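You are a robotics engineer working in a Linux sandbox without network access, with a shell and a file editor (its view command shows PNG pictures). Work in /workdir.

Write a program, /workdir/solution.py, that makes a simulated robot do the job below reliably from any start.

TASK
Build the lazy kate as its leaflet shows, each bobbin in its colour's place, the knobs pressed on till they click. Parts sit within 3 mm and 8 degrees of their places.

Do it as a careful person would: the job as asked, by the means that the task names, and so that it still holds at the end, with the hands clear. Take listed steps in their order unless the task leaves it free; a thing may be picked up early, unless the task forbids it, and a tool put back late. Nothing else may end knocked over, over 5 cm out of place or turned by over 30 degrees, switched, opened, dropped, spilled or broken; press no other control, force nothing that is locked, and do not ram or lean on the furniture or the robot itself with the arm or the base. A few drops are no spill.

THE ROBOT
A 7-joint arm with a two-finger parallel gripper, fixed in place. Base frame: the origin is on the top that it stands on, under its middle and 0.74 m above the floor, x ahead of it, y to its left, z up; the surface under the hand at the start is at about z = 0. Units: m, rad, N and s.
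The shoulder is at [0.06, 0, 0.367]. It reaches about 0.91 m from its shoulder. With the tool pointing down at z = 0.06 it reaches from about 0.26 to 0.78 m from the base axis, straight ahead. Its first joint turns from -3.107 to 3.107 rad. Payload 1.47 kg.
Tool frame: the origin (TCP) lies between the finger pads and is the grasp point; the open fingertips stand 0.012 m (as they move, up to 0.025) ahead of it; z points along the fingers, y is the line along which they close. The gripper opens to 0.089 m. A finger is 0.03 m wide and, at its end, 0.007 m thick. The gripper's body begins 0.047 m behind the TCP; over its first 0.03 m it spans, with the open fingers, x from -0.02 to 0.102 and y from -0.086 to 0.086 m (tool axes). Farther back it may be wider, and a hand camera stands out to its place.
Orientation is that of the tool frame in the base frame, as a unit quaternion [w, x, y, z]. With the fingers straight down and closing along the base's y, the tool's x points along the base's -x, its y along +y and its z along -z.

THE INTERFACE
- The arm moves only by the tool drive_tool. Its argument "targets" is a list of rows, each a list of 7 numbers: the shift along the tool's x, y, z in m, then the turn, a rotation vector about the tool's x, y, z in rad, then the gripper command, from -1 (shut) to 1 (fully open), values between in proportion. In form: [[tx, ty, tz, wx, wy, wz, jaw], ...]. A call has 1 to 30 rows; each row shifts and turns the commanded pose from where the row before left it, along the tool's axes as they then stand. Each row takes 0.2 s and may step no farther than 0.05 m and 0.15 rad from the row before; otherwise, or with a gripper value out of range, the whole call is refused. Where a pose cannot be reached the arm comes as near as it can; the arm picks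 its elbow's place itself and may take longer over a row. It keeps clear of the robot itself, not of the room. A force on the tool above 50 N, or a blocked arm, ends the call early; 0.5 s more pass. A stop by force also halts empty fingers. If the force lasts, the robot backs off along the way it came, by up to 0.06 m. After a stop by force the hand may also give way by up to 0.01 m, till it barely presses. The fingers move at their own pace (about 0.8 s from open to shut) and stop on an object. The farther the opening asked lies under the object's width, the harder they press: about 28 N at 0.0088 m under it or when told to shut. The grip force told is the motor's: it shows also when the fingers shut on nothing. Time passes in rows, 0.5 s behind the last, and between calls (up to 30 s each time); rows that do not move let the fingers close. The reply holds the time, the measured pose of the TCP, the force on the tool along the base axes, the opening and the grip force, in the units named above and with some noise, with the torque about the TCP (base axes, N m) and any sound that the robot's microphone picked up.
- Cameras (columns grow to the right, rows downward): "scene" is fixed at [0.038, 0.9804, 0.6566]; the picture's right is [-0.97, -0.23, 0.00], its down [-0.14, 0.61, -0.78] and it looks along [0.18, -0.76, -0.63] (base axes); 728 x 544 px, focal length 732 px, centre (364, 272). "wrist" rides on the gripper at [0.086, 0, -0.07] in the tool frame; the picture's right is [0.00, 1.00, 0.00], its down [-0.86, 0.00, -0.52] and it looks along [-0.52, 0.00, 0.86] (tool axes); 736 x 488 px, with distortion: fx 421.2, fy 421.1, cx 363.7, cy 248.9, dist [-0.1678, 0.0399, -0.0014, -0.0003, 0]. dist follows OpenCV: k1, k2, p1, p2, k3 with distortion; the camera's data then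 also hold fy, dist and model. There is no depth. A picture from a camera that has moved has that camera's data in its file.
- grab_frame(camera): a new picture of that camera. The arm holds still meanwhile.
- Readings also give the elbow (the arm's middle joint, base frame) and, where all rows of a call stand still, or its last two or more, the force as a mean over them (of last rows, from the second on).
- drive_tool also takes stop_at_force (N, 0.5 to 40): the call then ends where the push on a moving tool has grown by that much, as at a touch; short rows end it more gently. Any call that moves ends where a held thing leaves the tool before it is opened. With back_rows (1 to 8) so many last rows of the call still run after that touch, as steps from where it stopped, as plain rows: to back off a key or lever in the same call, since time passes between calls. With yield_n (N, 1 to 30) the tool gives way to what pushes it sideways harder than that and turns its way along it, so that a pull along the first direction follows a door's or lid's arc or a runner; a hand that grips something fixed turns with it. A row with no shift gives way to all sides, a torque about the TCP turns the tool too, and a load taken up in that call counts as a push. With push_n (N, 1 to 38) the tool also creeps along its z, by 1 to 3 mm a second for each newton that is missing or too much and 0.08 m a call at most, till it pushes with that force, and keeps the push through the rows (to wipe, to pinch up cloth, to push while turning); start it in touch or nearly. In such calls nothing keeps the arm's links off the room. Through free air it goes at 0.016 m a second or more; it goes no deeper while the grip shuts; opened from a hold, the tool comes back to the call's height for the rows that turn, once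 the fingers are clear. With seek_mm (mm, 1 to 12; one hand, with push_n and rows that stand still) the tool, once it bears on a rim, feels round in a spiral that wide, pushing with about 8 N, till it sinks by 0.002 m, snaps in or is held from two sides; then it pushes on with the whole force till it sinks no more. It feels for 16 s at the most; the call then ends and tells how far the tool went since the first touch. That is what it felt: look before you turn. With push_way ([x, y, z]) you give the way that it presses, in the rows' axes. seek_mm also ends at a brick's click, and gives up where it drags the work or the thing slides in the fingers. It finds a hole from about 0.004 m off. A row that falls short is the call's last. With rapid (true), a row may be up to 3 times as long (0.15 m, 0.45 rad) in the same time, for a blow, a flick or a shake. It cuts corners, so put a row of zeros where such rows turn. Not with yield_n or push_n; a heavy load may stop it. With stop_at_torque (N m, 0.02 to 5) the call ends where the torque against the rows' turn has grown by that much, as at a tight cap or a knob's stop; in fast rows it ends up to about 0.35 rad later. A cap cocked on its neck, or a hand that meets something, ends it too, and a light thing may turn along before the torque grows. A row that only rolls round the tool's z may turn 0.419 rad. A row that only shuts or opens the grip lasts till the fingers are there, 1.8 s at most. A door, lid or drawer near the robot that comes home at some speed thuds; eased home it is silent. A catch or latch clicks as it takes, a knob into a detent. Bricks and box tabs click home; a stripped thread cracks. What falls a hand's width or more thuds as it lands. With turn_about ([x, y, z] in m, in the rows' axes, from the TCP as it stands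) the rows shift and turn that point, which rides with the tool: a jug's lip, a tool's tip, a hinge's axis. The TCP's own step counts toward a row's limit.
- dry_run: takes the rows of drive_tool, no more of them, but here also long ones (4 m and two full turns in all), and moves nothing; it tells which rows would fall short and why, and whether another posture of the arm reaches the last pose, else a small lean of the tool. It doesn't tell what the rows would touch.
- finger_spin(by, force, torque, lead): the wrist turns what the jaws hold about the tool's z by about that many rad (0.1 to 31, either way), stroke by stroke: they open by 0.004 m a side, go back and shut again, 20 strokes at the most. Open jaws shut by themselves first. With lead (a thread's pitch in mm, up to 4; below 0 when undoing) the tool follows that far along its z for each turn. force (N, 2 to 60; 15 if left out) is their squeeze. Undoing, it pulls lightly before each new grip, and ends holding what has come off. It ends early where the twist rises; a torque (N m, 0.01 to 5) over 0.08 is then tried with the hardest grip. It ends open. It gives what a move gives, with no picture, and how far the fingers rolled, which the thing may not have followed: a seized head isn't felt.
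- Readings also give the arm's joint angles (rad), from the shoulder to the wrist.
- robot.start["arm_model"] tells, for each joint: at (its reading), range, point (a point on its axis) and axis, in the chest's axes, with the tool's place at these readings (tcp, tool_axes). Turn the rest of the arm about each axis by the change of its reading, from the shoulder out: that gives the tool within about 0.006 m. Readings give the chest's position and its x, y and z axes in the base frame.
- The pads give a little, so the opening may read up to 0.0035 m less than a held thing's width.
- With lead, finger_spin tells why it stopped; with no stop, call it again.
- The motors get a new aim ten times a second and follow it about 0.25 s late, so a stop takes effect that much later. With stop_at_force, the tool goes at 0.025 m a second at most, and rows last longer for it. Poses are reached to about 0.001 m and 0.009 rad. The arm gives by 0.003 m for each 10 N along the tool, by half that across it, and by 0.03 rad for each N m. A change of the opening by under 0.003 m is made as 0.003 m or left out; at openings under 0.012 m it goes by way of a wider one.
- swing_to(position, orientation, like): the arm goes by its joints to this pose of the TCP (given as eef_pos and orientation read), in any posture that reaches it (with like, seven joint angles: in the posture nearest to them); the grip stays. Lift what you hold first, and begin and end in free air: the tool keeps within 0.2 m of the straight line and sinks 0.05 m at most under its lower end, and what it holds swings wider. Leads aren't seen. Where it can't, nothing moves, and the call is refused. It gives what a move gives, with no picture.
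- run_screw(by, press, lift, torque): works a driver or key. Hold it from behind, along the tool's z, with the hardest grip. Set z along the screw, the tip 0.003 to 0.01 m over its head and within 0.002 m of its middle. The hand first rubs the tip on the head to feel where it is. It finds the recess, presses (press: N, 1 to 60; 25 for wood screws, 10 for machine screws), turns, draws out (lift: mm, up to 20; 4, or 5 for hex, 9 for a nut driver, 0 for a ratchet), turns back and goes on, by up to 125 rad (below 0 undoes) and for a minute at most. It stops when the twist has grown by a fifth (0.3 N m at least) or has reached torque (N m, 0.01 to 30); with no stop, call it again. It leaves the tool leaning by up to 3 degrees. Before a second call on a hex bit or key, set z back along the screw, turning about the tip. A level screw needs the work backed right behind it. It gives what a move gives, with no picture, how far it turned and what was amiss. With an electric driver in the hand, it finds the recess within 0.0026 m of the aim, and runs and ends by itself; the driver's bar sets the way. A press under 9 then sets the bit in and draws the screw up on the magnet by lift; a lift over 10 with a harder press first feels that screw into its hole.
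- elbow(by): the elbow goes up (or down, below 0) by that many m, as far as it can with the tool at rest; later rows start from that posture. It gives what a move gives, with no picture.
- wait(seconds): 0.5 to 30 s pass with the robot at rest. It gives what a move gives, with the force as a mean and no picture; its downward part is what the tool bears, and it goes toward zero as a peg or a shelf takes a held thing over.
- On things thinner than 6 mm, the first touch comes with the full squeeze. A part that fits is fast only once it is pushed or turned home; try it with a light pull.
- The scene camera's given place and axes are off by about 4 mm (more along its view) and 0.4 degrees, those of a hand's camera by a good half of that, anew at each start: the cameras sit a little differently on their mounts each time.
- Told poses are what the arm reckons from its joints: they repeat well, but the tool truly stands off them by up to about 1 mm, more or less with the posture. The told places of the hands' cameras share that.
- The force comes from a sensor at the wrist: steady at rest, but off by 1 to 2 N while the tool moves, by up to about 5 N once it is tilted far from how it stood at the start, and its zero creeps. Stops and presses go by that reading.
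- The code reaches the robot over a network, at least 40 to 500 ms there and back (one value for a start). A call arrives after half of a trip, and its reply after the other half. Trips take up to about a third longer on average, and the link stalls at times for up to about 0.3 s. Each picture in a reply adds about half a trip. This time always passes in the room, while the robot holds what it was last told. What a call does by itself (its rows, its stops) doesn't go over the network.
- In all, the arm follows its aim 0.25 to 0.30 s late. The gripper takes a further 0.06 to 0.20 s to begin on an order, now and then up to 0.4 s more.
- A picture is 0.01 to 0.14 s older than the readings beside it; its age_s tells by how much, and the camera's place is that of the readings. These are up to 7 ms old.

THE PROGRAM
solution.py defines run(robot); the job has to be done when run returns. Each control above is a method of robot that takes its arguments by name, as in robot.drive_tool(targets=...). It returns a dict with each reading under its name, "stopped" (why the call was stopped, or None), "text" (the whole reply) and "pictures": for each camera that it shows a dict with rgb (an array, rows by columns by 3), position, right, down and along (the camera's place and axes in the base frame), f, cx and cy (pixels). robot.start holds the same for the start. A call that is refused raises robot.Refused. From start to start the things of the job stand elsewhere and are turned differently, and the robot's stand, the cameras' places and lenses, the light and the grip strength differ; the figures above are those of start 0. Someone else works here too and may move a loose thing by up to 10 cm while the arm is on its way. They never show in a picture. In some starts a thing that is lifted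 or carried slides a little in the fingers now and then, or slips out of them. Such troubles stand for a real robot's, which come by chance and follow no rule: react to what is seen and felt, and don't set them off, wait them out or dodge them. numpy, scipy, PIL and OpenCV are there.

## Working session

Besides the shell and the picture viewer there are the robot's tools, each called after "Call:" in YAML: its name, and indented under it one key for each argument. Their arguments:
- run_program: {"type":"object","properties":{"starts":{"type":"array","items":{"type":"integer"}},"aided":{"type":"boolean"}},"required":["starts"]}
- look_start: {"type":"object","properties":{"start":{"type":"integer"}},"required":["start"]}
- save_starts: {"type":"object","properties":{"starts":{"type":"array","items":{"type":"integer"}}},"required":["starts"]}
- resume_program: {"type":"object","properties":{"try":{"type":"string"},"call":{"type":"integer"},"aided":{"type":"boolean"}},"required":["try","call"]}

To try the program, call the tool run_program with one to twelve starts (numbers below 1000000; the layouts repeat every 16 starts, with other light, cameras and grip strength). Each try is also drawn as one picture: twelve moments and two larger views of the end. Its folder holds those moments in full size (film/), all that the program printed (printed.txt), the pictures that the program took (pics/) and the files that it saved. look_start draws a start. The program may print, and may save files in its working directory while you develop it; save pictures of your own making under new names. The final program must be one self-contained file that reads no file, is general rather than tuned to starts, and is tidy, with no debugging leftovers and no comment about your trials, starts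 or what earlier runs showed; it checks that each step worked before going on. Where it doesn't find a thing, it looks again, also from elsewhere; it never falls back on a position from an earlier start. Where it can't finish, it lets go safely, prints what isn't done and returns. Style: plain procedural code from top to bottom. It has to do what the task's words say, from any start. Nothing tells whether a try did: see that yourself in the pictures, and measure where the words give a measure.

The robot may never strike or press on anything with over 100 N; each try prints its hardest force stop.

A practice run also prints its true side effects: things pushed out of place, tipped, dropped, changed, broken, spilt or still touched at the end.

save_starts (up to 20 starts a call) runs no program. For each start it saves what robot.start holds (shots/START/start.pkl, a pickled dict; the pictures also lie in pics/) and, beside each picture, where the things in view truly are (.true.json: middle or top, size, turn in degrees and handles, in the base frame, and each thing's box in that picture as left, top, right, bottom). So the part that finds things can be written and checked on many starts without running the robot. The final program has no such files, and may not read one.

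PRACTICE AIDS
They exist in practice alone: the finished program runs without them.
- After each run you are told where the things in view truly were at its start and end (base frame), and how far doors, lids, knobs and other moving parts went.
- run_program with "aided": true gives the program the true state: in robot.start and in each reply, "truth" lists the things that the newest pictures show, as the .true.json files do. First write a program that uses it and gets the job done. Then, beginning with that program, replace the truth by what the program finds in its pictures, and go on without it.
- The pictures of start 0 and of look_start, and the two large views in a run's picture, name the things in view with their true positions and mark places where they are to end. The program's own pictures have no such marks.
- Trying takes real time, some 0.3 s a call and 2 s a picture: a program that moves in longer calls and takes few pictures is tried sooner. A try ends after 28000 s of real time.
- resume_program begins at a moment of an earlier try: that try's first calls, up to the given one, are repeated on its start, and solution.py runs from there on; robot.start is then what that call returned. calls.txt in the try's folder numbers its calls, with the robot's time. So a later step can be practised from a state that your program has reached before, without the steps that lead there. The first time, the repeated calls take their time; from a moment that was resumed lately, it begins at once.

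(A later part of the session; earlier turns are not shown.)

View /workdir/runs/010_start0/film.png

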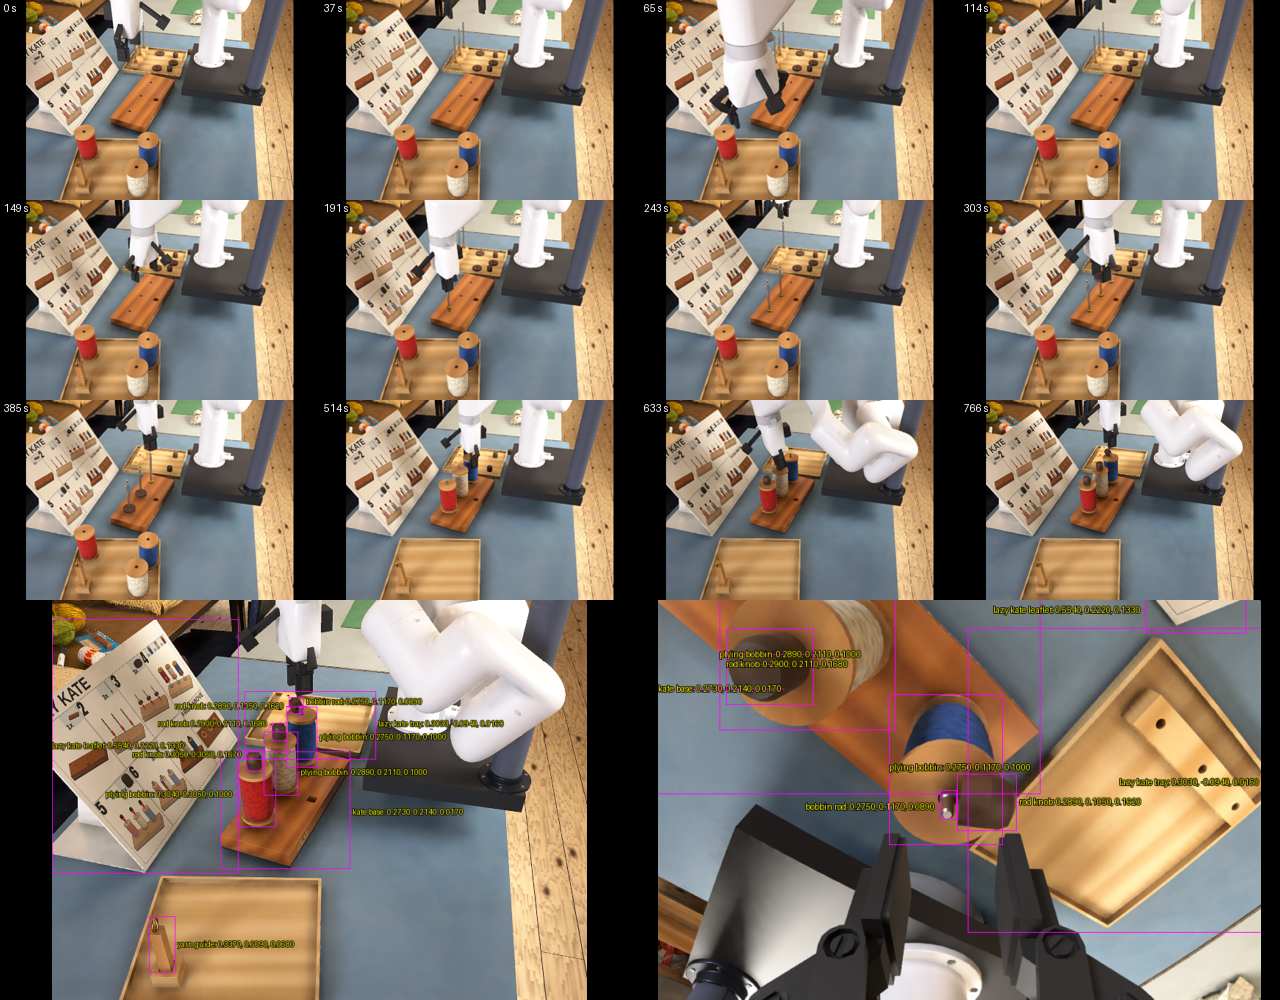

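```bash
cd /workdir && wc -l src/*.py dev/*.py && cat src/a_model.py src/b_motion.py
```

```text
   253 src/a_model.py
   174 src/b_motion.py
   177 src/c_vision.py
   198 src/d_find.py
    69 src/e_plan.py
   156 src/f_handle.py
    35 src/g_job.py
     5 dev/build.py
    27 dev/cam.py
  1062 dev/core.py
    37 dev/debug.py
    46 dev/exp_head.py
    27 dev/gather.py
    20 dev/lib0.py
    19 dev/mont.py
    46 dev/off.py
    26 dev/reach.py
    27 dev/t1.py
    12 dev/t10.py
    15 dev/t11.py
    13 dev/t2.py
    19 dev/t3.py
    27 dev/t4.py
    17 dev/t5.py
    31 dev/t6.py
    15 dev/t7.py
    26 dev/t8.py
    17 dev/t9.py
    11 dev/tile.py
    43 dev/vis0.py
  2650 total
"""Build the lazy kate: rods, brake discs, bobbins, knobs and yarn guide, in the leaflet's order.

Every thing is a dict with a kind and a pose (a 4 x 4 frame in the robot's base frame). A kind is a
list of drums and blocks, which serve both to find the thing by its outline in the hand camera's
pictures and to keep the hand clear of it. Units are m, rad and N.
"""
from functools import lru_cache
from itertools import permutations, product
from types import SimpleNamespace

import cv2
import numpy as np
from numpy.linalg import inv, norm
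from scipy.optimize import least_squares
from scipy.spatial.transform import Rotation

DEG = np.pi / 180
X, Y, Z = np.eye(3)

arm = SimpleNamespace()      # the robot, its last reading and what it was last told
world = SimpleNamespace()    # what is known about the things on the table


class Trouble(Exception):
    """A step that cannot be done."""


# ---------------------------------------------------------------- frames

def turn(vector):
    return cv2.Rodrigues(np.asarray(vector, float))[0]


def turn_vector(axes):
    return Rotation.from_matrix(axes).as_rotvec()


def frame(origin=(0, 0, 0), axes=np.eye(3)):
    pose = np.eye(4)
    pose[:3, :3], pose[:3, 3] = axes, origin
    return pose


def standing(x, y, z, yaw=0.0):
    return frame([x, y, z], turn(Z * yaw))


def shifted(pose, shift):
    return frame(pose[:3, 3] + shift, pose[:3, :3])


def carry(pose, points):
    return np.asarray(points, float) @ pose[:3, :3].T + pose[:3, 3]


def yaw_of(pose):
    return np.arctan2(pose[1, 0], pose[0, 0])


def wrapped(angle):
    return (angle + np.pi) % (2 * np.pi) - np.pi


# ---------------------------------------------------------------- shapes

def drum(radius, low, high, x=0.0, y=0.0, edges="top foot sides"):
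    return dict(pose=frame([x, y, (low + high) / 2]), half=np.array([radius, radius, (high - low) / 2]),
                round=True, edges=edges)


def block(xs, ys, zs, edges="top foot sides"):
    spans = np.sort([xs, ys, zs], axis=1)
    return dict(pose=frame(spans.mean(1)), half=(spans[:, 1] - spans[:, 0]) / 2, round=False, edges=edges)


def both(half, middle=0.0):
    return middle - half, middle + half


BASE_TOP = 0.034
HOLES = [(-0.095, 0.018), (0.0, 0.018), (0.095, 0.018)]     # left to right, seen from the socket's side
SOCKET = (0.0, -0.043)
TRAY_FLOOR, TRAY_RIM, HOLDER_FLOOR = 0.006, 0.016, 0.010
TRAY_HALF = (0.115, 0.13)
SHEET_HALF, SHEET_LENGTH = 0.21, 0.297
SHEET = frame([0, 0, 0.006], turn(X * 60 * DEG))             # the leaflet's face, from its lower edge

TRAY = [block(both(TRAY_HALF[0]), both(TRAY_HALF[1]), both(0, TRAY_RIM), "top"),
        block(both(0.110), both(0.125), both(0, TRAY_RIM), "top")]
TRAY += [block((side * 0.110, side * 0.115), both(0.13), (0, TRAY_RIM), "") for side in (-1, 1)]
TRAY += [block(both(0.115), (side * 0.125, side * 0.13), (0, TRAY_RIM), "") for side in (-1, 1)]

SHAPES = {
    "base": [block(both(0.15), both(0.065), (0, BASE_TOP), "top"),
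             block(both(0.0085, SOCKET[0]), both(0.0085, SOCKET[1]), both(0, BASE_TOP), "top")]
            + [drum(0.0044, BASE_TOP, BASE_TOP, x, y, "top") for x, y in HOLES],
    "rod": [drum(0.004, 0, 0.022, edges="sides"), drum(0.009, 0.022, 0.028),
            drum(0.004, 0.028, 0.1415, edges="sides"), drum(0.003, 0.1415, 0.153, edges="sides"),
            drum(0.0022, 0.153, 0.154, edges="top")],
    "disc": [drum(0.022, 0, 0.008), drum(0.0045, 0.008, 0.008, edges="top")],
    "bobbin": [drum(0.029, 0, 0.007), drum(0.027, 0.007, 0.093, edges=""), drum(0.029, 0.093, 0.1),
               drum(0.0047, 0.1, 0.1, edges="top"), drum(0.0047, 0, 0, edges="foot")],
    "knob": [drum(0.012, 0, 0.0185, edges="foot sides"), drum(0.01, 0.0185, 0.0235, edges="top")],
    "guide": [block(both(0.008), both(0.008), (0, 0.096)),
              dict(drum(0.01, -0.0015, 0.0015, edges=""), pose=frame([0, 0, 0.107], turn(X * np.pi / 2))),
              dict(drum(0.0102, 0, 0, edges="top"), pose=frame([0, 0, 0.107], turn(X * np.pi / 2)))],
    "tray": TRAY,
    "rack": [block(both(0.095), both(0.017), (0, 0.032))],
    "holder": [block(both(0.018), both(0.018), (0, 0.03))],
    "leaflet": [dict(block(both(SHEET_HALF), both(SHEET_LENGTH / 2), both(0.001), "top"),
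                     pose=SHEET @ frame([0, SHEET_LENGTH / 2, -0.001])),
                block(both(SHEET_HALF), (0, 0.195), (0, 0.004), ""),
                block(both(0.06), (0.1, 0.195), (0, 0.17), "")],
}
LEAFLET_BOBBINS = [(0.0276, 0.082), (0.0545, 0.081), (0.0768, 0.074)]     # on its face, in the finished kate
PARTS = {"bobbin": 3, "disc": 3, "knob": 3, "rod": 3, "guide": 1}
HOLDERS = {"rod": "rack", "guide": "holder"}
HEIGHT = {"rod": 0.154, "disc": 0.008, "bobbin": 0.1, "knob": 0.025, "guide": 0.116}
SUPPORTS = {"tray": (TRAY_HALF, TRAY_FLOOR), "base": ((0.15, 0.065), BASE_TOP)}
ROD_TIP = 0.012
WIDTH = {"rod": 0.008, "disc": 0.044, "bobbin": 0.058, "knob": 0.024, "guide": 0.016}

# The robot's own stand: plate, pedestal, the arm's column and the post behind it.
SHOULDER, SHOULDER_HEIGHT = np.array([0.06, 0.0]), 0.367
PLATE = [block((-0.148, 0.133), (-0.128, 0.215), (0.068, 0.1)), drum(0.1, 0, 0.07)]
COLUMNS = [drum(0.068, 0.1, 0.43, *SHOULDER), drum(0.04, 0.1, 1.0, -0.1, 0.167)]

FULL_OPENING = 0.089
CAMERA_PLACE = np.array([0.086, 0.0, -0.07])
CAMERA_LOOK = np.array([-0.518, 0.0, 0.855])
HAND_BODY = [block((-0.022, 0.026), both(0.052), (-0.065, -0.046)), block(both(0.029), both(0.053), (-0.1, -0.065)),
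             block(both(0.037), both(0.053), (-0.15, -0.1)), block((-0.058, -0.03), both(0.02), (-0.12, -0.08)),
             drum(0.046, -0.28, -0.15),
             dict(block(both(0.014), both(0.014), both(0.014)), pose=frame([0.0932, 0, -0.082], turn(Y * -31 * DEG))),
             dict(block(both(0.028), both(0.005), both(0.005)), pose=frame([0.06, 0, -0.105], turn(Y * -31 * DEG)))]


def fingertip(opening):
    """How far the fingertips stand ahead of the TCP: they swing on 55 mm links."""
    return np.sqrt(0.055 ** 2 - (opening / 2 - 0.009) ** 2) - 0.0299


def fingers(opening):
    tip, solids = fingertip(opening), []
    for half_x, inner, outer, back, front in [(0.015, 0, 0.007, 0.039, 0), (0.008, 0, 0.014, 0.045, 0.01),
                                              (0.015, 0.003, 0.02, 0.054, 0.039), (0.01, 0.01, 0.036, 0.07, 0.05),
                                              (0.007, 0.02, 0.055 - 0.15 * opening, 0.105, 0.06)]:
        for side in (-1, 1):
            solids.append(block(both(half_x), (side * (opening / 2 + inner), side * (opening / 2 + outer)),
                                (tip - back, tip - front)))
    return solids


def posed(solids, pose):
    return [dict(solid, pose=pose @ solid["pose"]) for solid in solids]


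def solids_of(things):
    return [solid for thing in things for solid in posed(SHAPES[thing["kind"]], thing["pose"]) if solid["half"].min() > 0]


def surroundings(*without):
    """The solids of all that is known to stand on the table, but for the given things."""
    return PLATE + solids_of(thing for thing in world.things if not any(thing is other for other in without))


def ground(points):
    """The height of what a small thing would rest on at these places: the table, a tray or the base."""
    heights = np.zeros(len(points))
    for thing in world.things:
        if thing["kind"] in SUPPORTS:
            half, height = SUPPORTS[thing["kind"]]
            heights[np.all(np.abs(carry(inv(thing["pose"]), points)[:, :2]) < half, axis=1)] = height
    return heights


def skin(solids, spacing=0.007):
    """Points that cover the solids' surfaces."""
    points = []
    for solid in solids:
        half = solid["half"]
        grid = np.stack(np.meshgrid(*[np.linspace(-1, 1, int(2 * h / spacing) + 2) for h in half]), -1).reshape(-1, 3)
        grid = grid[np.abs(grid).max(1) == 1]
        if solid["round"]:
            grid[:, :2] *= (np.abs(grid[:, :2]).max(1) / np.maximum(norm(grid[:, :2], axis=1), 1e-9))[:, None]
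        points.append(carry(solid["pose"], grid * half))
    return np.vstack(points)


def distances(points, solid):
    """Signed distances of points from a solid."""
    local = np.abs((points - solid["pose"][:3, 3]) @ solid["pose"][:3, :3])
    if solid["round"]:
        local[:, 0], local[:, 1] = np.hypot(local[:, 0], local[:, 1]), 0
    beyond = local - solid["half"]
    return norm(np.maximum(beyond, 0), axis=1) + np.minimum(beyond.max(1), 0)


def clearance(points, solids, enough=0.04):
    """The least distance between the points and the solids, up to enough."""
    low, high = points.min(0), points.max(0)
    least = enough
    for solid in solids:
        middle, extent = solid["pose"][:3, 3], np.abs(solid["pose"][:3, :3]) @ solid["half"] + max(least, 0)
        if np.all(middle + extent > low) and np.all(middle - extent < high):
            near = points[np.all(np.abs(points - middle) < extent, axis=1)]
            if len(near):
                least = min(least, distances(near, solid).min())
    return least


def hidden(points, eye, solids):
    """Which points the solids hide from the eye."""
    covered = np.zeros(len(points), bool)
    for solid in solids:
        half, back = solid["half"] - 0.0002, inv(solid["pose"])
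        if half.min() <= 0:
            continue
        start = carry(back, points)
        way = carry(back, eye) - start + 1e-12
        ends = np.array([(-half - start) / way, (half - start) / way])
        enter, leave = ends.min(0).max(1), ends.max(0).min(1)
        if solid["round"]:
            a, b = (way[:, :2] ** 2).sum(1), (way[:, :2] * start[:, :2]).sum(1)
            root = np.sqrt(np.maximum(b * b - a * ((start[:, :2] ** 2).sum(1) - half[0] ** 2), 0))
            enter, leave = np.maximum(enter, (-b - root) / a), np.minimum(leave, (root - b) / a)
        covered |= (enter < leave) & (leave > 0) & (enter < 1)
    return covered


def edge_points(solid, eye):
    """Points on a solid's edges and contours as seen from the eye, and the edges' directions there."""
    (hx, hy, hz), lines, points, ways = solid["half"], [], [np.zeros((0, 3))], [np.zeros((0, 3))]
    levels = [z for name, z in (("top", hz), ("foot", -hz)) if name in solid["edges"]]
    if solid["round"]:
        angles = np.linspace(0, 2 * np.pi, int(np.clip(hx * 3000, 12, 48)), endpoint=False)
        outward = np.column_stack([np.cos(angles), np.sin(angles), 0 * angles])
        for z in levels:
            points.append(outward * hx + Z * z)
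            ways.append(np.cross(Z, outward))
        x, y, _ = carry(inv(solid["pose"]), eye)
        spread = np.arccos(min(1, hx / max(np.hypot(x, y), 1e-9)))
        corners = [hx * np.array([np.cos(a), np.sin(a), 0]) for a in np.arctan2(y, x) + np.array([-spread, spread])]
    else:
        corners = [np.array([sx * hx, sy * hy, 0]) for sx, sy in ((1, 1), (-1, 1), (-1, -1), (1, -1))]
        lines = [(corners[i - 1] + Z * z, corners[i] + Z * z) for z in levels for i in range(4)]
    if "sides" in solid["edges"]:
        lines += [(corner - Z * hz, corner + Z * hz) for corner in corners]
    for start, end in lines:
        count = int(np.clip(norm(end - start) / 0.0025, 1, 24))
        points.append(start + (np.arange(count)[:, None] + 1) / (count + 1) * (end - start))
        ways.append(np.tile((end - start) / norm(end - start), (count, 1)))
    return carry(solid["pose"], np.vstack(points)), np.vstack(ways) @ solid["pose"][:3, :3].T


# ---------------------------------------------------------------- the arm

WRIST_BACK, WRIST_ASIDE = 0.247, 0.076       # where the wrist's middle lies, from the TCP and the tool's axis


def hand_axes(heading, tilt=0.0):
    """Fingers down, the camera looking along the heading; tilt swings the fingers towards the heading."""
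    return turn(Z * heading) @ turn(-Y * tilt) @ np.diag([-1.0, 1.0, -1.0])


def azimuth_of(point):
    return np.arctan2(point[1] - SHOULDER[1], point[0] - SHOULDER[0])


def to_polar(pose):
    """Azimuth, radius, height, twist and lean of the tool. At twist 0 the camera is on the far side."""
    azimuth = azimuth_of(pose[:3, 3])
    x, y, z, w = Rotation.from_matrix(hand_axes(azimuth + np.pi).T @ pose[:3, :3]).as_quat()
    twist = wrapped(2 * np.arctan2(z, w))
    lean = turn_vector((hand_axes(azimuth + np.pi) @ turn(Z * twist)).T @ pose[:3, :3])
    return np.array([azimuth, norm(pose[:2, 3] - SHOULDER), pose[2, 3], twist, lean[0], lean[1]])


def from_polar(polar):
    azimuth, radius, height, twist, lean_x, lean_y = polar
    origin = [*(SHOULDER + radius * np.array([np.cos(azimuth), np.sin(azimuth)])), height]
    return frame(origin, hand_axes(azimuth + np.pi) @ turn(Z * twist) @ turn([lean_x, lean_y, 0]))


def strain(pose):
    """How near the arm is to being folded up, stretched out or wound up at this pose; infinite beyond that."""
    wrist = carry(pose, -Z * WRIST_BACK) - [*SHOULDER, SHOULDER_HEIGHT]
    span = np.hypot(wrist @ pose[:3, 2], norm(np.cross(wrist, pose[:3, 2])) - WRIST_ASIDE)
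    twist = to_polar(pose)[3]
    if not 0.105 < span < 0.635 or abs(twist) > 155 * DEG:
        return np.inf
    return (max(0.145 - span, span - 0.6, 0) / 0.025) ** 2 + (twist / 1.8) ** 2


def note(reading):
    """Take over what a call has told."""
    w, x, y, z = reading["orientation"]
    arm.pose = frame(reading["eef_pos"], Rotation.from_quat([x, y, z, w]).as_matrix())
    arm.force = np.array(reading.get("mean force", reading["force"]), float)
    arm.opening, arm.joints = reading["gripper_width"], np.array(reading["joint angles"])
    arm.reading = reading


def rows_along(path, pace):
    """Rows of drive_tool that lead from the commanded pose through the poses, pace being the longest step."""
    rows, poses, start = [], [], arm.aim
    for goal in path:
        shift, spin = goal[:3, 3] - start[:3, 3], turn_vector(start[:3, :3].T @ goal[:3, :3])
        count = int(max(norm(shift) / pace, norm(spin) / 0.12) + 0.999) or 1
        for _ in range(count):
            rows.append([*map(float, start[:3, :3].T @ shift / count), *map(float, spin / count), arm.jaw])
            start = frame(start[:3, 3] + shift / count, start[:3, :3] @ turn(spin / count))
            poses.append(start)
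    return rows, poses


def drive(path, pace=0.04, rest=0, **options):
    """Move through the poses, then stand still for rest rows. Tells whether the tool got to the end."""
    rows, poses = rows_along(list(path) + list(path[-1:]) * rest, pace)
    for first in range(0, len(rows), 30):
        start = arm.aim
        note(arm.robot.drive_tool(targets=rows[first:first + 30], **options))
        arm.aim = poses[first:first + 30][-1]
        if arm.reading["stopped"] or norm(arm.pose[:3, 3] - arm.aim[:3, 3]) > 0.003:
            way = arm.aim[:3, 3] - start[:3, 3]
            way /= max(norm(way), 1e-9)
            arm.aim = shifted(start, way * (way @ (arm.pose[:3, 3] - start[:3, 3])))
            take_up_slack(0.003)
            check_grip()
            return False
        take_up_slack(0.0015)
        check_grip()
    return True


def check_grip():
    """Notice when the part has left the fingers."""
    if arm.held and arm.opening < WIDTH[arm.held["kind"]] * 0.75 - 0.003:
        part, arm.held = arm.held, None
        part.update(pose=arm.pose @ arm.hold, lost=True)
        raise Trouble(f"a {part['kind']} slipped out of the fingers")


def take_up_slack(slack):
    """Where the tool rests far from the pose that is believed to be commanded, believe the tool."""
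    if norm(arm.pose[:3, 3] - arm.aim[:3, 3]) > slack:
        arm.aim = frame(arm.pose[:3, 3], arm.aim[:3, :3])
    if norm(turn_vector(arm.pose[:3, :3].T @ arm.aim[:3, :3])) > 0.015:
        arm.aim = frame(arm.aim[:3, 3], arm.pose[:3, :3])


def order_jaws(opening):
    """Let the fingers go to this opening with the next move."""
    arm.jaw = float(np.clip(2 * opening / FULL_OPENING - 1, -1, 1))


def set_jaws(opening):
    order_jaws(opening)
    drive([arm.aim], rest=2)


def settle(goal):
    """Go straight to a nearby pose, and make up for what the tool then stands off it."""
    drive([goal], 0.01, rest=1)
    error = goal[:3, 3] - arm.pose[:3, 3]
    if 0.0003 < norm(error[:2]) and norm(error) < 0.003:
        drive([shifted(arm.aim, error)], rest=1)


@lru_cache(maxsize=32)
def hand_skin(opening):
    return np.vstack([skin(fingers(opening)), skin(HAND_BODY, 0.009)])


def load_skin(opening):
    """Points on the hand and on what it holds, in the tool's frame."""
    load = [skin(posed(SHAPES[arm.held["kind"]], arm.hold))] if arm.held else []
    return np.vstack([hand_skin(opening)] + load)


def is_free(pose, points, solids, margin):
    there = carry(pose, points)
    return there[:, 2].min() > TRAY_FLOOR + margin and clearance(there, solids, margin) >= margin


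def route(goal, margin=0.02):
    """The lowest arch round the robot's column on which hand and load reach the goal clear of everything."""
    start, end = to_polar(arm.aim), to_polar(goal)
    span = np.abs(end - start)
    count = int(max(np.hypot(span[0] * max(start[1], end[1]), span[1]) / 0.025, span[3:].max() / 0.11)) + 1
    stations = start + np.linspace(0, 1, count + 1)[:, None] * (end - start)
    points, solids = load_skin(max(arm.opening, (arm.jaw + 1) / 2 * FULL_OPENING)), surroundings(arm.held)
    for station in stations:
        while station[2] < 0.45 and not is_free(from_polar(station), points, solids, margin):
            station[2] += 0.01
    heights = stations[:, 2].copy()
    for i in range(count):
        for j in range(i + 2, count + 1):
            stations[i:j + 1, 2] = np.maximum(stations[i:j + 1, 2], np.linspace(heights[i], heights[j], j - i + 1))
    return [from_polar(station) for station in stations] + [goal]


def travel(goal):
    """Go to a pose in free air. Tells whether the tool got there."""
    if abs(arm.joints[2]) > 0.7 and arm.pose[2, 3] > 0.16:
        note(arm.robot.elbow(by=0.4))
    return drive(route(goal), rest=1)


def can_reach(poses):
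    """Whether the robot itself finds that it can go from here through the poses."""
    rows, start = [], arm.aim
    ends = to_polar(start), to_polar(poses[0])
    for goal in [from_polar(polar) for polar in np.linspace(*ends, 9)[1:-1] + np.r_[0, 0, 0.03, 0, 0, 0]] + poses:
        step = inv(start) @ goal
        rows.append([*map(float, step[:3, 3]), *map(float, turn_vector(step[:3, :3])), arm.jaw])
        start = goal
    return not arm.robot.dry_run(targets=rows).get("would fall short")


def straighten_arm(goal):
    """Swing to a pose in free air, in the arm's natural posture."""
    x, y, z, w = Rotation.from_matrix(goal[:3, :3]).as_quat()
    note(arm.robot.swing_to(position=goal[:3, 3].tolist(), orientation=[float(v) for v in (w, x, y, z)],
                            like=[float(azimuth_of(goal[:3, 3])), -0.5, 0, 2.3, 0, 1, float(to_polar(goal)[3])]))
    arm.aim = goal
    take_up_slack(0.0015)
```

```bash
cd /workdir && cat src/c_vision.py src/d_find.py
```

```text
# ---------------------------------------------------------------- pictures

def make_shot(picture, pose, opening):
    """A picture of the hand camera with all that is needed to measure in it."""
    u, _, vt = np.linalg.svd(np.array([picture["right"], picture["down"], picture["along"]], float).T)
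    told = frame(picture["position"], u @ vt)
    arm.camera_places.append(inv(pose) @ told)
    places = np.array(arm.camera_places)
    on_tool = frame(np.median(places[:, :3, 3], axis=0), Rotation.from_matrix(places[:, :3, :3]).mean().as_matrix())
    image = cv2.GaussianBlur(picture["rgb"].astype(np.float32), (0, 0), 0.6)
    shot = dict(image=image, told=told, tool=told @ inv(on_tool), dist=np.array(picture["dist"], float),
                focus=np.array([picture["f"], picture["fy"]]), centre=np.array([picture["cx"], picture["cy"]]))
    shot["fingers"] = posed(fingers(opening), shot["tool"])
    shot["clear"] = np.ones(image.shape[:2], np.uint8)
    for solid in shot["fingers"]:
        corners = project(shot, skin([solid], 0.02))
        cv2.fillConvexPoly(shot["clear"], cv2.convexHull(corners.astype(np.int32)), 0)
    shot["clear"] = cv2.erode(shot["clear"], np.ones((5, 5), np.uint8), borderValue=0)
    shot["edges"] = edge_field(image) * shot["clear"]
    return shot


def snap():
    picture = arm.robot.grab_frame(camera="wrist")["pictures"]["wrist"]
    return make_shot(picture, arm.pose, arm.opening)


def edge_field(image):
    """Per pixel a complex number: its angle twice that of the edge's normal, its size near 1 on a clear edge."""
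    logs = np.log(image + 25)
    slope = cv2.Sobel(logs, cv2.CV_32F, 1, 0) + 1j * cv2.Sobel(logs, cv2.CV_32F, 0, 1)
    square, power = (slope ** 2).sum(2), (np.abs(slope) ** 2).sum(2)
    real, imag, power = (cv2.GaussianBlur(part.astype(np.float32), (0, 0), 0.8) for part in (square.real, square.imag, power))
    return (real + 1j * imag) / (power + 0.06)


def camera_of(shot, mount=None):
    """The camera's true frame: the told one, corrected by how the camera sits on its mount."""
    mount = arm.mount if mount is None else mount
    return shot["told"] @ frame(mount[:3], turn(mount[3:]))


def project(shot, points, mount=None):
    local = carry(inv(camera_of(shot, mount)), points)
    depth = np.maximum(local[..., 2], 1e-3)
    x, y = np.clip(local[..., 0] / depth, -1.6, 1.6), np.clip(local[..., 1] / depth, -1.6, 1.6)
    k1, k2, p1, p2, k3 = shot["dist"]
    r2 = x * x + y * y
    gain = 1 + r2 * (k1 + r2 * (k2 + r2 * k3))
    bent = np.stack([x * gain + 2 * p1 * x * y + p2 * (r2 + 2 * x * x),
                     y * gain + 2 * p2 * x * y + p1 * (r2 + 2 * y * y)], -1)
    return bent * shot["focus"] + shot["centre"]


def nearest(layer, pixels):
    """A layer's values at the pixels; beyond the picture, those of its border."""
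    columns = np.clip((pixels[..., 0] + 0.5).astype(int), 0, layer.shape[1] - 1)
    rows = np.clip((pixels[..., 1] + 0.5).astype(int), 0, layer.shape[0] - 1)
    return layer[rows, columns]


def sample(image, pixels):
    pixels = pixels.astype(np.float32)
    return cv2.remap(image, pixels[..., 0], pixels[..., 1], cv2.INTER_CUBIC, borderMode=cv2.BORDER_REPLICATE)


def outline(kind, pose, shot, others=()):
    """The points of a thing's outline that face the camera, and their normals in the picture."""
    solids, eye = posed(SHAPES[kind], pose), camera_of(shot)[:3, 3]
    points, ways = (np.vstack(parts) for parts in zip(*[edge_points(solid, eye) for solid in solids]))
    shown = ~hidden(points, eye, solids + list(others))
    points, ways = points[shown], ways[shown]
    along = project(shot, points + 1e-4 * ways) - project(shot, points)
    return points, along[:, ::-1] * [-1, 1] / np.maximum(norm(along, axis=1), 1e-9)[:, None]


def find_edges(shot, pixels, normals, reach):
    """Where the strongest step of colour lies along each normal, and how strong it is."""
    steps = np.arange(-reach - 1, reach + 1.01, 0.5)
    line = pixels[:, None] + steps[:, None] * normals[:, None]
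    across = (normals[:, ::-1] * [-1, 1])[:, None]
    profile = sum(sample(shot["image"], line + offset * across) for offset in (-0.8, 0, 0.8)) / 3
    slope, steps = norm(profile[:, 2:] - profile[:, :-2], axis=2), steps[1:-1]
    rows = np.arange(len(pixels))
    best = np.argmax((slope * np.exp(-0.5 * (steps / reach) ** 2))[:, 1:-1], axis=1) + 1
    before, peak, after = slope[rows, best - 1], slope[rows, best], slope[rows, best + 1]
    offset = steps[best] + 0.25 * np.clip((before - after) / np.minimum(before - 2 * peak + after, -1e-6), -1, 1)
    return pixels + offset[:, None] * normals, peak * (peak >= np.maximum(before, after))


def fit(kind, pose, shots, play, about=None, others=(), reaches=(5, 3, 2, 2), mount_play=(0,) * 6):
    """Refine a pose till the thing's outline lies on the pictures' edges.

    play gives how far it may be off along and round the axes of the frame about (0: not at all), and
    mount_play the same for the camera on its mount, which is then corrected too.
    """
    about = pose if about is None else about
    play = np.r_[play, mount_play].astype(float)
    free, first_mount = np.flatnonzero(play), arm.mount

    def unpack(values):
        change = np.zeros(12)
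        change[free] = values * play[free]
        return about @ frame(change[:3], turn(change[3:6])) @ inv(about) @ pose, first_mount + change[6:]

    def misfit(values, seen, softness):
        moved, mount = unpack(values)
        errors = [values]
        for shot, local, edges, normals, weights in seen:
            off = ((project(shot, carry(moved, local), mount) - edges) * normals).sum(1) / softness
            errors.append(weights * softness * np.sign(off) * np.sqrt(np.log1p(off ** 2)))
        return np.concatenate(errors)

    values = np.zeros(len(free))
    for reach in reaches:
        moved, arm.mount = unpack(values)
        seen = []
        for shot in shots:
            points, normals = outline(kind, moved, shot, others)
            shown = nearest(shot["clear"], project(shot, points)) > 0
            if shown.any():
                edges, strength = find_edges(shot, project(shot, points[shown]), normals[shown], reach)
                seen.append((shot, carry(inv(moved), points[shown]), edges, normals[shown], np.clip((strength - 3) / 15, 0, 1)))
        values = least_squares(misfit, values, args=(seen, reach / 4), diff_step=None, max_nfev=15).x
    moved, arm.mount = unpack(values)
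    return moved


def match(kind, pose, shots, shifts=np.zeros((1, 3)), others=()):
    """For each shift of the pose: how well the thing's outline agrees with the pictures' edges, up to 1."""
    total, count, wanted = np.zeros(len(shifts)), np.zeros(len(shifts)), 0
    for shot in shots:
        points, normals = outline(kind, pose, shot, others)
        pixels = project(shot, points + shifts[:, None])
        total += (nearest(shot["edges"], pixels) * (normals[:, 0] - 1j * normals[:, 1]) ** 2).real.sum(1)
        count += nearest(shot["clear"], pixels).sum(1)
        wanted = max(wanted, len(points))
    return total / np.maximum(count, max(0.6 * wanted, 20))


def level_grid(reach, step):
    ticks = np.arange(-int(reach / step), int(reach / step) + 1) * step
    return np.array([[x, y, 0.0] for x in ticks for y in ticks])


def scan_flat(kind, height, shots, yaws, count):
    """The best places, anywhere on the table, of a large thing's flat outline at a known height."""
    cell, corner, size = 0.002, np.array([-0.25, -0.7]), (800, 640)
    rows, columns = np.indices(size)
    ground = np.dstack([corner[0] + cell * columns, corner[1] + cell * rows, np.full(size, height)])
    field, seen = np.zeros(size, complex), np.zeros(size)
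    for shot in shots:
        pixels = project(shot, ground)
        clear = cv2.erode(nearest(shot["clear"], pixels), np.ones((5, 5), np.uint8))
        field += edge_field(np.maximum(sample(shot["image"], pixels), 0)) * clear
        seen += clear
    field /= np.maximum(seen, 1)
    best, best_yaw, half = np.full(size, -1.0), np.zeros(size), 90
    for yaw in yaws:
        pattern = np.zeros((2 * half + 1, 2 * half + 1), complex)
        solids = [solid for solid in posed(SHAPES[kind], standing(0, 0, 0, yaw)) if solid["edges"]]
        for solid in solids:
            points, ways = edge_points(solid, Z)
            at = np.rint(points[:, :2] / cell).astype(int) + half
            np.add.at(pattern, (at[:, 1], at[:, 0]), -(ways[:, 0] + 1j * ways[:, 1]) ** 2 / len(points) / len(solids))
        score = sum(cv2.filter2D(part(field).astype(np.float32), -1, part(pattern).astype(np.float32),
                                 borderType=cv2.BORDER_CONSTANT) for part in (np.real, np.imag))
        best_yaw[score > best] = yaw
        best = np.maximum(best, score)
    found = []
    for _ in range(count):
        row, column = np.unravel_index(best.argmax(), size)
        found.append((best[row, column], standing(*ground[row, column, :2], 0, best_yaw[row, column])))
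        best[np.hypot(rows - row, columns - column) * cell < 0.1] = -1
    return found


# ---------------------------------------------------------------- looking

SIGHT = turn(Y * 6 * DEG) @ CAMERA_LOOK      # a ray that passes well clear of the fingers
FAR, MIDDLING, NEAR = 0.44, 0.33, 0.2        # distances from which things are found and measured
HIGH = 0.32                                  # a tool this high clears all that stands on the table
FLAT_PLAY = (0.01, 0.01, 0, 0, 0, 0.1)
MOUNT_PLAY = (0.004, 0.004, 0.004, 0.006, 0.006, 0.006)
GOOD_MATCH = {"base": 0.6, "tray": 0.68, "leaflet": 0.8, "bobbin": 0.5, "disc": 0.6, "knob": 0.6, "rod": 0.42,
              "guide": 0.5}


def look_at(point, distance, twist=0, tilt=0, lowest=0.0):
    """Take a picture of a point from the place nearest to the wanted one that is free and within reach."""
    points, solids = load_skin(arm.opening), surroundings(arm.held) + COLUMNS
    changes = product(range(-120, 121, 20), range(-50, 51, 10), (0, 0.04, 0.08, 0.14, 0.2))
    for more_twist, more_tilt, farther in sorted(changes, key=lambda c: abs(c[0]) / 2 + abs(c[1]) + 400 * c[2]):
        axes = hand_axes(azimuth_of(point) + np.pi - (twist + more_twist) * DEG, (tilt + more_tilt) * DEG)
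        eye = point - axes @ SIGHT * (distance + farther)
        pose = frame(eye - axes @ CAMERA_PLACE, axes)
        if (pose[2, 3] > lowest and to_polar(pose)[1] > 0.2 and strain(pose) < 1.8 and is_free(pose, points, solids, 0.025)
                and not hidden(point[None], eye, PLATE + COLUMNS)[0]):
            travel(pose)
            break
    return snap()


def look_round(point, distance, twists, tilt=0, lowest=0.0):
    """Pictures of a point from several sides, the nearest side first."""
    twists = twists if to_polar(arm.aim)[3] < 0 else twists[::-1]
    return [look_at(point, distance, twist, tilt, lowest) for twist in twists]


def sweep(radius, azimuths):
    """Pictures of the table from high above, on an arc round the robot."""
    shots = []
    for azimuth in np.array(azimuths) * DEG:
        place = SHOULDER + radius * np.array([np.cos(azimuth), np.sin(azimuth)])
        pose = frame([*place, 0.45], hand_axes(azimuth + np.pi, -25 * DEG))
        travel(pose) if shots else straighten_arm(pose)
        shots.append(snap())
    return shots


def search(kind, poses, shots, centre, reach, step, count):
    """The best places within reach of the centre for a thing in one of the poses, resting on what is there."""
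    tile = 21 * step
    shifts, found = level_grid(tile / 2, step), []
    for pose, corner in product(poses, level_grid(reach + tile / 2, tile)):
        middle = corner + [centre[0], centre[1], 0]
        if norm(corner) < reach + tile / 2:
            heights = ground(middle + shifts) * (kind in HEIGHT)
            scores = match(kind, shifted(pose, middle), shots, shifts + Z * heights[:, None])
            for _ in range(2):
                best = scores.argmax()
                found.append((scores[best], shifted(pose, middle + shifts[best] + Z * heights[best])))
                scores[norm(shifts - shifts[best], axis=1) < 0.015] = -1
    places = []
    for _, pose in sorted(found, key=lambda entry: -entry[0]):
        if len(places) < count and all(norm(pose[:3, 3] - other[:3, 3]) > 0.012 for other in places):
            places.append(pose)
    return places


def best_fit(kind, poses, shots, reaches=(10, 6, 3, 2)):
    """Of some rough places of a large thing the one that fits best, refined; None if none fits well."""
    poses = [fit(kind, pose, shots, FLAT_PLAY, reaches=reaches) for pose in poses]
    best = max(poses, key=lambda pose: match(kind, pose, shots)[0])
    return best if match(kind, best, shots)[0] > GOOD_MATCH[kind] else None


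def add_thing(kind, pose):
    world.things.append(dict(kind=kind, pose=pose))
    return world.things[-1]


def all_of(kind):
    return [thing for thing in world.things if thing["kind"] == kind]


def middle_of(thing):
    return carry(thing["pose"], Z * HEIGHT[thing["kind"]] / 2)


def is_taken(kind, pose, *without):
    """Whether a part in this pose would stand inside another known part, the base or the robot."""
    axis = carry(pose, np.linspace(0.3, 0.7, 5)[:, None] * Z * HEIGHT[kind])
    others = [thing for thing in world.things if thing["kind"] in (*HEIGHT, "base", "leaflet")
              and not any(thing is other for other in without)]
    return clearance(axis, solids_of(others) + PLATE + COLUMNS) < 0.002


def colour_at(points, shots, solids=()):
    """The middle colour of those points that the pictures show; None if they show too few."""
    colours = [np.zeros((0, 3))]
    for shot in shots:
        pixels = project(shot, points)
        shown = (nearest(shot["clear"], pixels) > 0) & ~hidden(points, camera_of(shot)[:3, 3], solids)
        colours.append(nearest(shot["image"], pixels[shown]))
    colours = np.vstack(colours)
    return np.median(colours, axis=0) if len(colours) >= 12 else None


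def hue_of(colour):
    return colour / colour.sum()


def yarn_colour(pose, shots):
    angles, heights = np.meshgrid(np.linspace(0, 2 * np.pi, 24, endpoint=False), np.linspace(0.025, 0.07, 6))
    points = np.column_stack([0.027 * np.cos(angles.ravel()), 0.027 * np.sin(angles.ravel()), heights.ravel()])
    return colour_at(carry(pose, points), shots, posed(SHAPES["bobbin"], pose) + solids_of(all_of("bobbin")))


# ---------------------------------------------------------------- the survey

def find_base():
    """Find the base from high above, and learn from it how the camera sits on its mount."""
    for radius, azimuths in ((0.36, (55, 20, -15, -50)), (0.52, (-75, -45, -15, 15, 45, 75)), (0.3, (100, 60, 0, -60, -100))):
        shots = sweep(radius, azimuths)
        score, pose = scan_flat("base", BASE_TOP, shots, np.arange(0, 360, 3) * DEG, 1)[0]
        if score > 0.33:
            world.base_shots = look_round(carry(pose, Z * BASE_TOP), FAR, (-80, 0, 80), -10, HIGH)
            poses = [fit("base", pose @ standing(0, 0, 0, yaw), world.base_shots, FLAT_PLAY, reaches=(10, 6, 3))
                     for yaw in (0, np.pi)]
            pose = max(poses, key=lambda pose: match("base", pose, world.base_shots)[0])
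            pose = fit("base", pose, world.base_shots + shots, FLAT_PLAY, reaches=(8, 5, 3, 2), mount_play=MOUNT_PLAY)
            if match("base", pose, world.base_shots)[0] > GOOD_MATCH["base"]:
                world.base, world.overview = add_thing("base", pose), shots
                return
            arm.mount = np.zeros(6)
    raise Trouble("the base was not found")


def read_leaflet():
    """Find the leaflet and read the bobbins' colours, left to right, in its picture of the finished kate."""
    base = world.base["pose"]
    centre, shots = carry(base, [0, 0.19, 0.05]), list(world.base_shots)
    for reach, spread, twist in ((0.1, 24, 0), (0.2, 45, 40), (0.45, 90, -40)):
        shots.append(look_at(centre, FAR, twist, -45, HIGH))
        poses = [standing(0, 0, 0, yaw_of(base) + angle * DEG) for angle in range(-spread, spread + 1, 3)]
        views = shots + world.overview * (twist != 0)
        pose = best_fit("leaflet", search("leaflet", poses, views, centre, reach, 0.005, 3), views)
        if pose is not None:
            colours = [colour_at(carry(pose @ SHEET, level_grid(0.003, 0.001) + [x, y, 0]), views)
                       for x, y in LEAFLET_BOBBINS]
            if all(colour is not None for colour in colours):
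                add_thing("leaflet", pose)
                return colours
            centre = carry(pose @ SHEET, [*LEAFLET_BOBBINS[1], 0])
    raise Trouble("the leaflet was not found")


def find_tray(side):
    """Find the tray beside one end of the base, and give it with pictures of it from several sides."""
    shots = []
    for x, y in ((0.32, 0), (0.45, 0.1), (0.4, -0.15)):
        shots += look_round(carry(world.base["pose"], [side * x, y, 0]), FAR, (-40, 40), -20, HIGH)
        poses = [pose for _, pose in scan_flat("tray", TRAY_RIM, shots, np.arange(0, 180, 3) * DEG, 3)
                 if all(norm(pose[:3, 3] - tray["pose"][:3, 3]) > 0.2 for tray in all_of("tray"))]
        pose = best_fit("tray", poses, shots, (6, 4, 2))
        if pose is not None:
            return add_thing("tray", pose), shots + look_round(carry(pose, Z * 0.04), MIDDLING, (-70, 0, 70), 0, 0.22)
    raise Trouble("a tray was not found")


def find_parts(tray, shots):
    """Add the parts that stand in and round a tray, with the rack or holder that they stand in."""
    yaw = yaw_of(tray["pose"])
    for kind, wanted in PARTS.items():
        lift = (HOLDER_FLOOR - TRAY_FLOOR) * (kind in HOLDERS)
        poses = [standing(0, 0, lift, yaw + quarter * np.pi / 2) for quarter in range(1 + (kind == "guide"))]
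        reach = 0.14 if kind in HOLDERS else 0.25
        found = []
        if len(all_of(kind)) < wanted:
            for pose in search(kind, poses, shots, tray["pose"][:3, 3], reach, 0.002, wanted + 3):
                if not is_taken(kind, pose):
                    pose = fit(kind, pose, shots, (0.003, 0.003, 0, 0, 0, 0.1 * (kind == "guide")), reaches=(3, 2))
                    found.append((match(kind, pose, shots, others=solids_of(all_of("bobbin")))[0], pose))
        for score, pose in sorted(found, key=lambda entry: -entry[0]):
            if score > GOOD_MATCH[kind] and len(all_of(kind)) < wanted and not is_taken(kind, pose):
                part = add_thing(kind, pose)
                if kind == "bobbin":
                    part["colour"] = yarn_colour(pose, shots)
        if found and kind in HOLDERS and len(all_of(kind)) == wanted:
            places = np.array([part["pose"][:2, 3] for part in all_of(kind)])
            way = places[-1] - places[0]
            add_thing(HOLDERS[kind], standing(*places.mean(0), 0, np.arctan2(way[1], way[0]) if wanted > 1 else yaw))


def calibrate():
    """Learn more exactly, from close views of the base, how the camera sits on its mount."""
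    top = carry(world.base["pose"], [0, 0, BASE_TOP])
    shots = look_round(top, NEAR, (-110, -55, 0, 55, 110)) + [look_at(top, NEAR, 20, -25)]
    world.base["pose"] = fit("base", world.base["pose"], shots + world.base_shots, FLAT_PLAY,
                             reaches=(8, 5, 3, 2, 2), mount_play=MOUNT_PLAY)
    if match("base", world.base["pose"], shots)[0] < GOOD_MATCH["base"]:
        raise Trouble("the base is not where it was")
```

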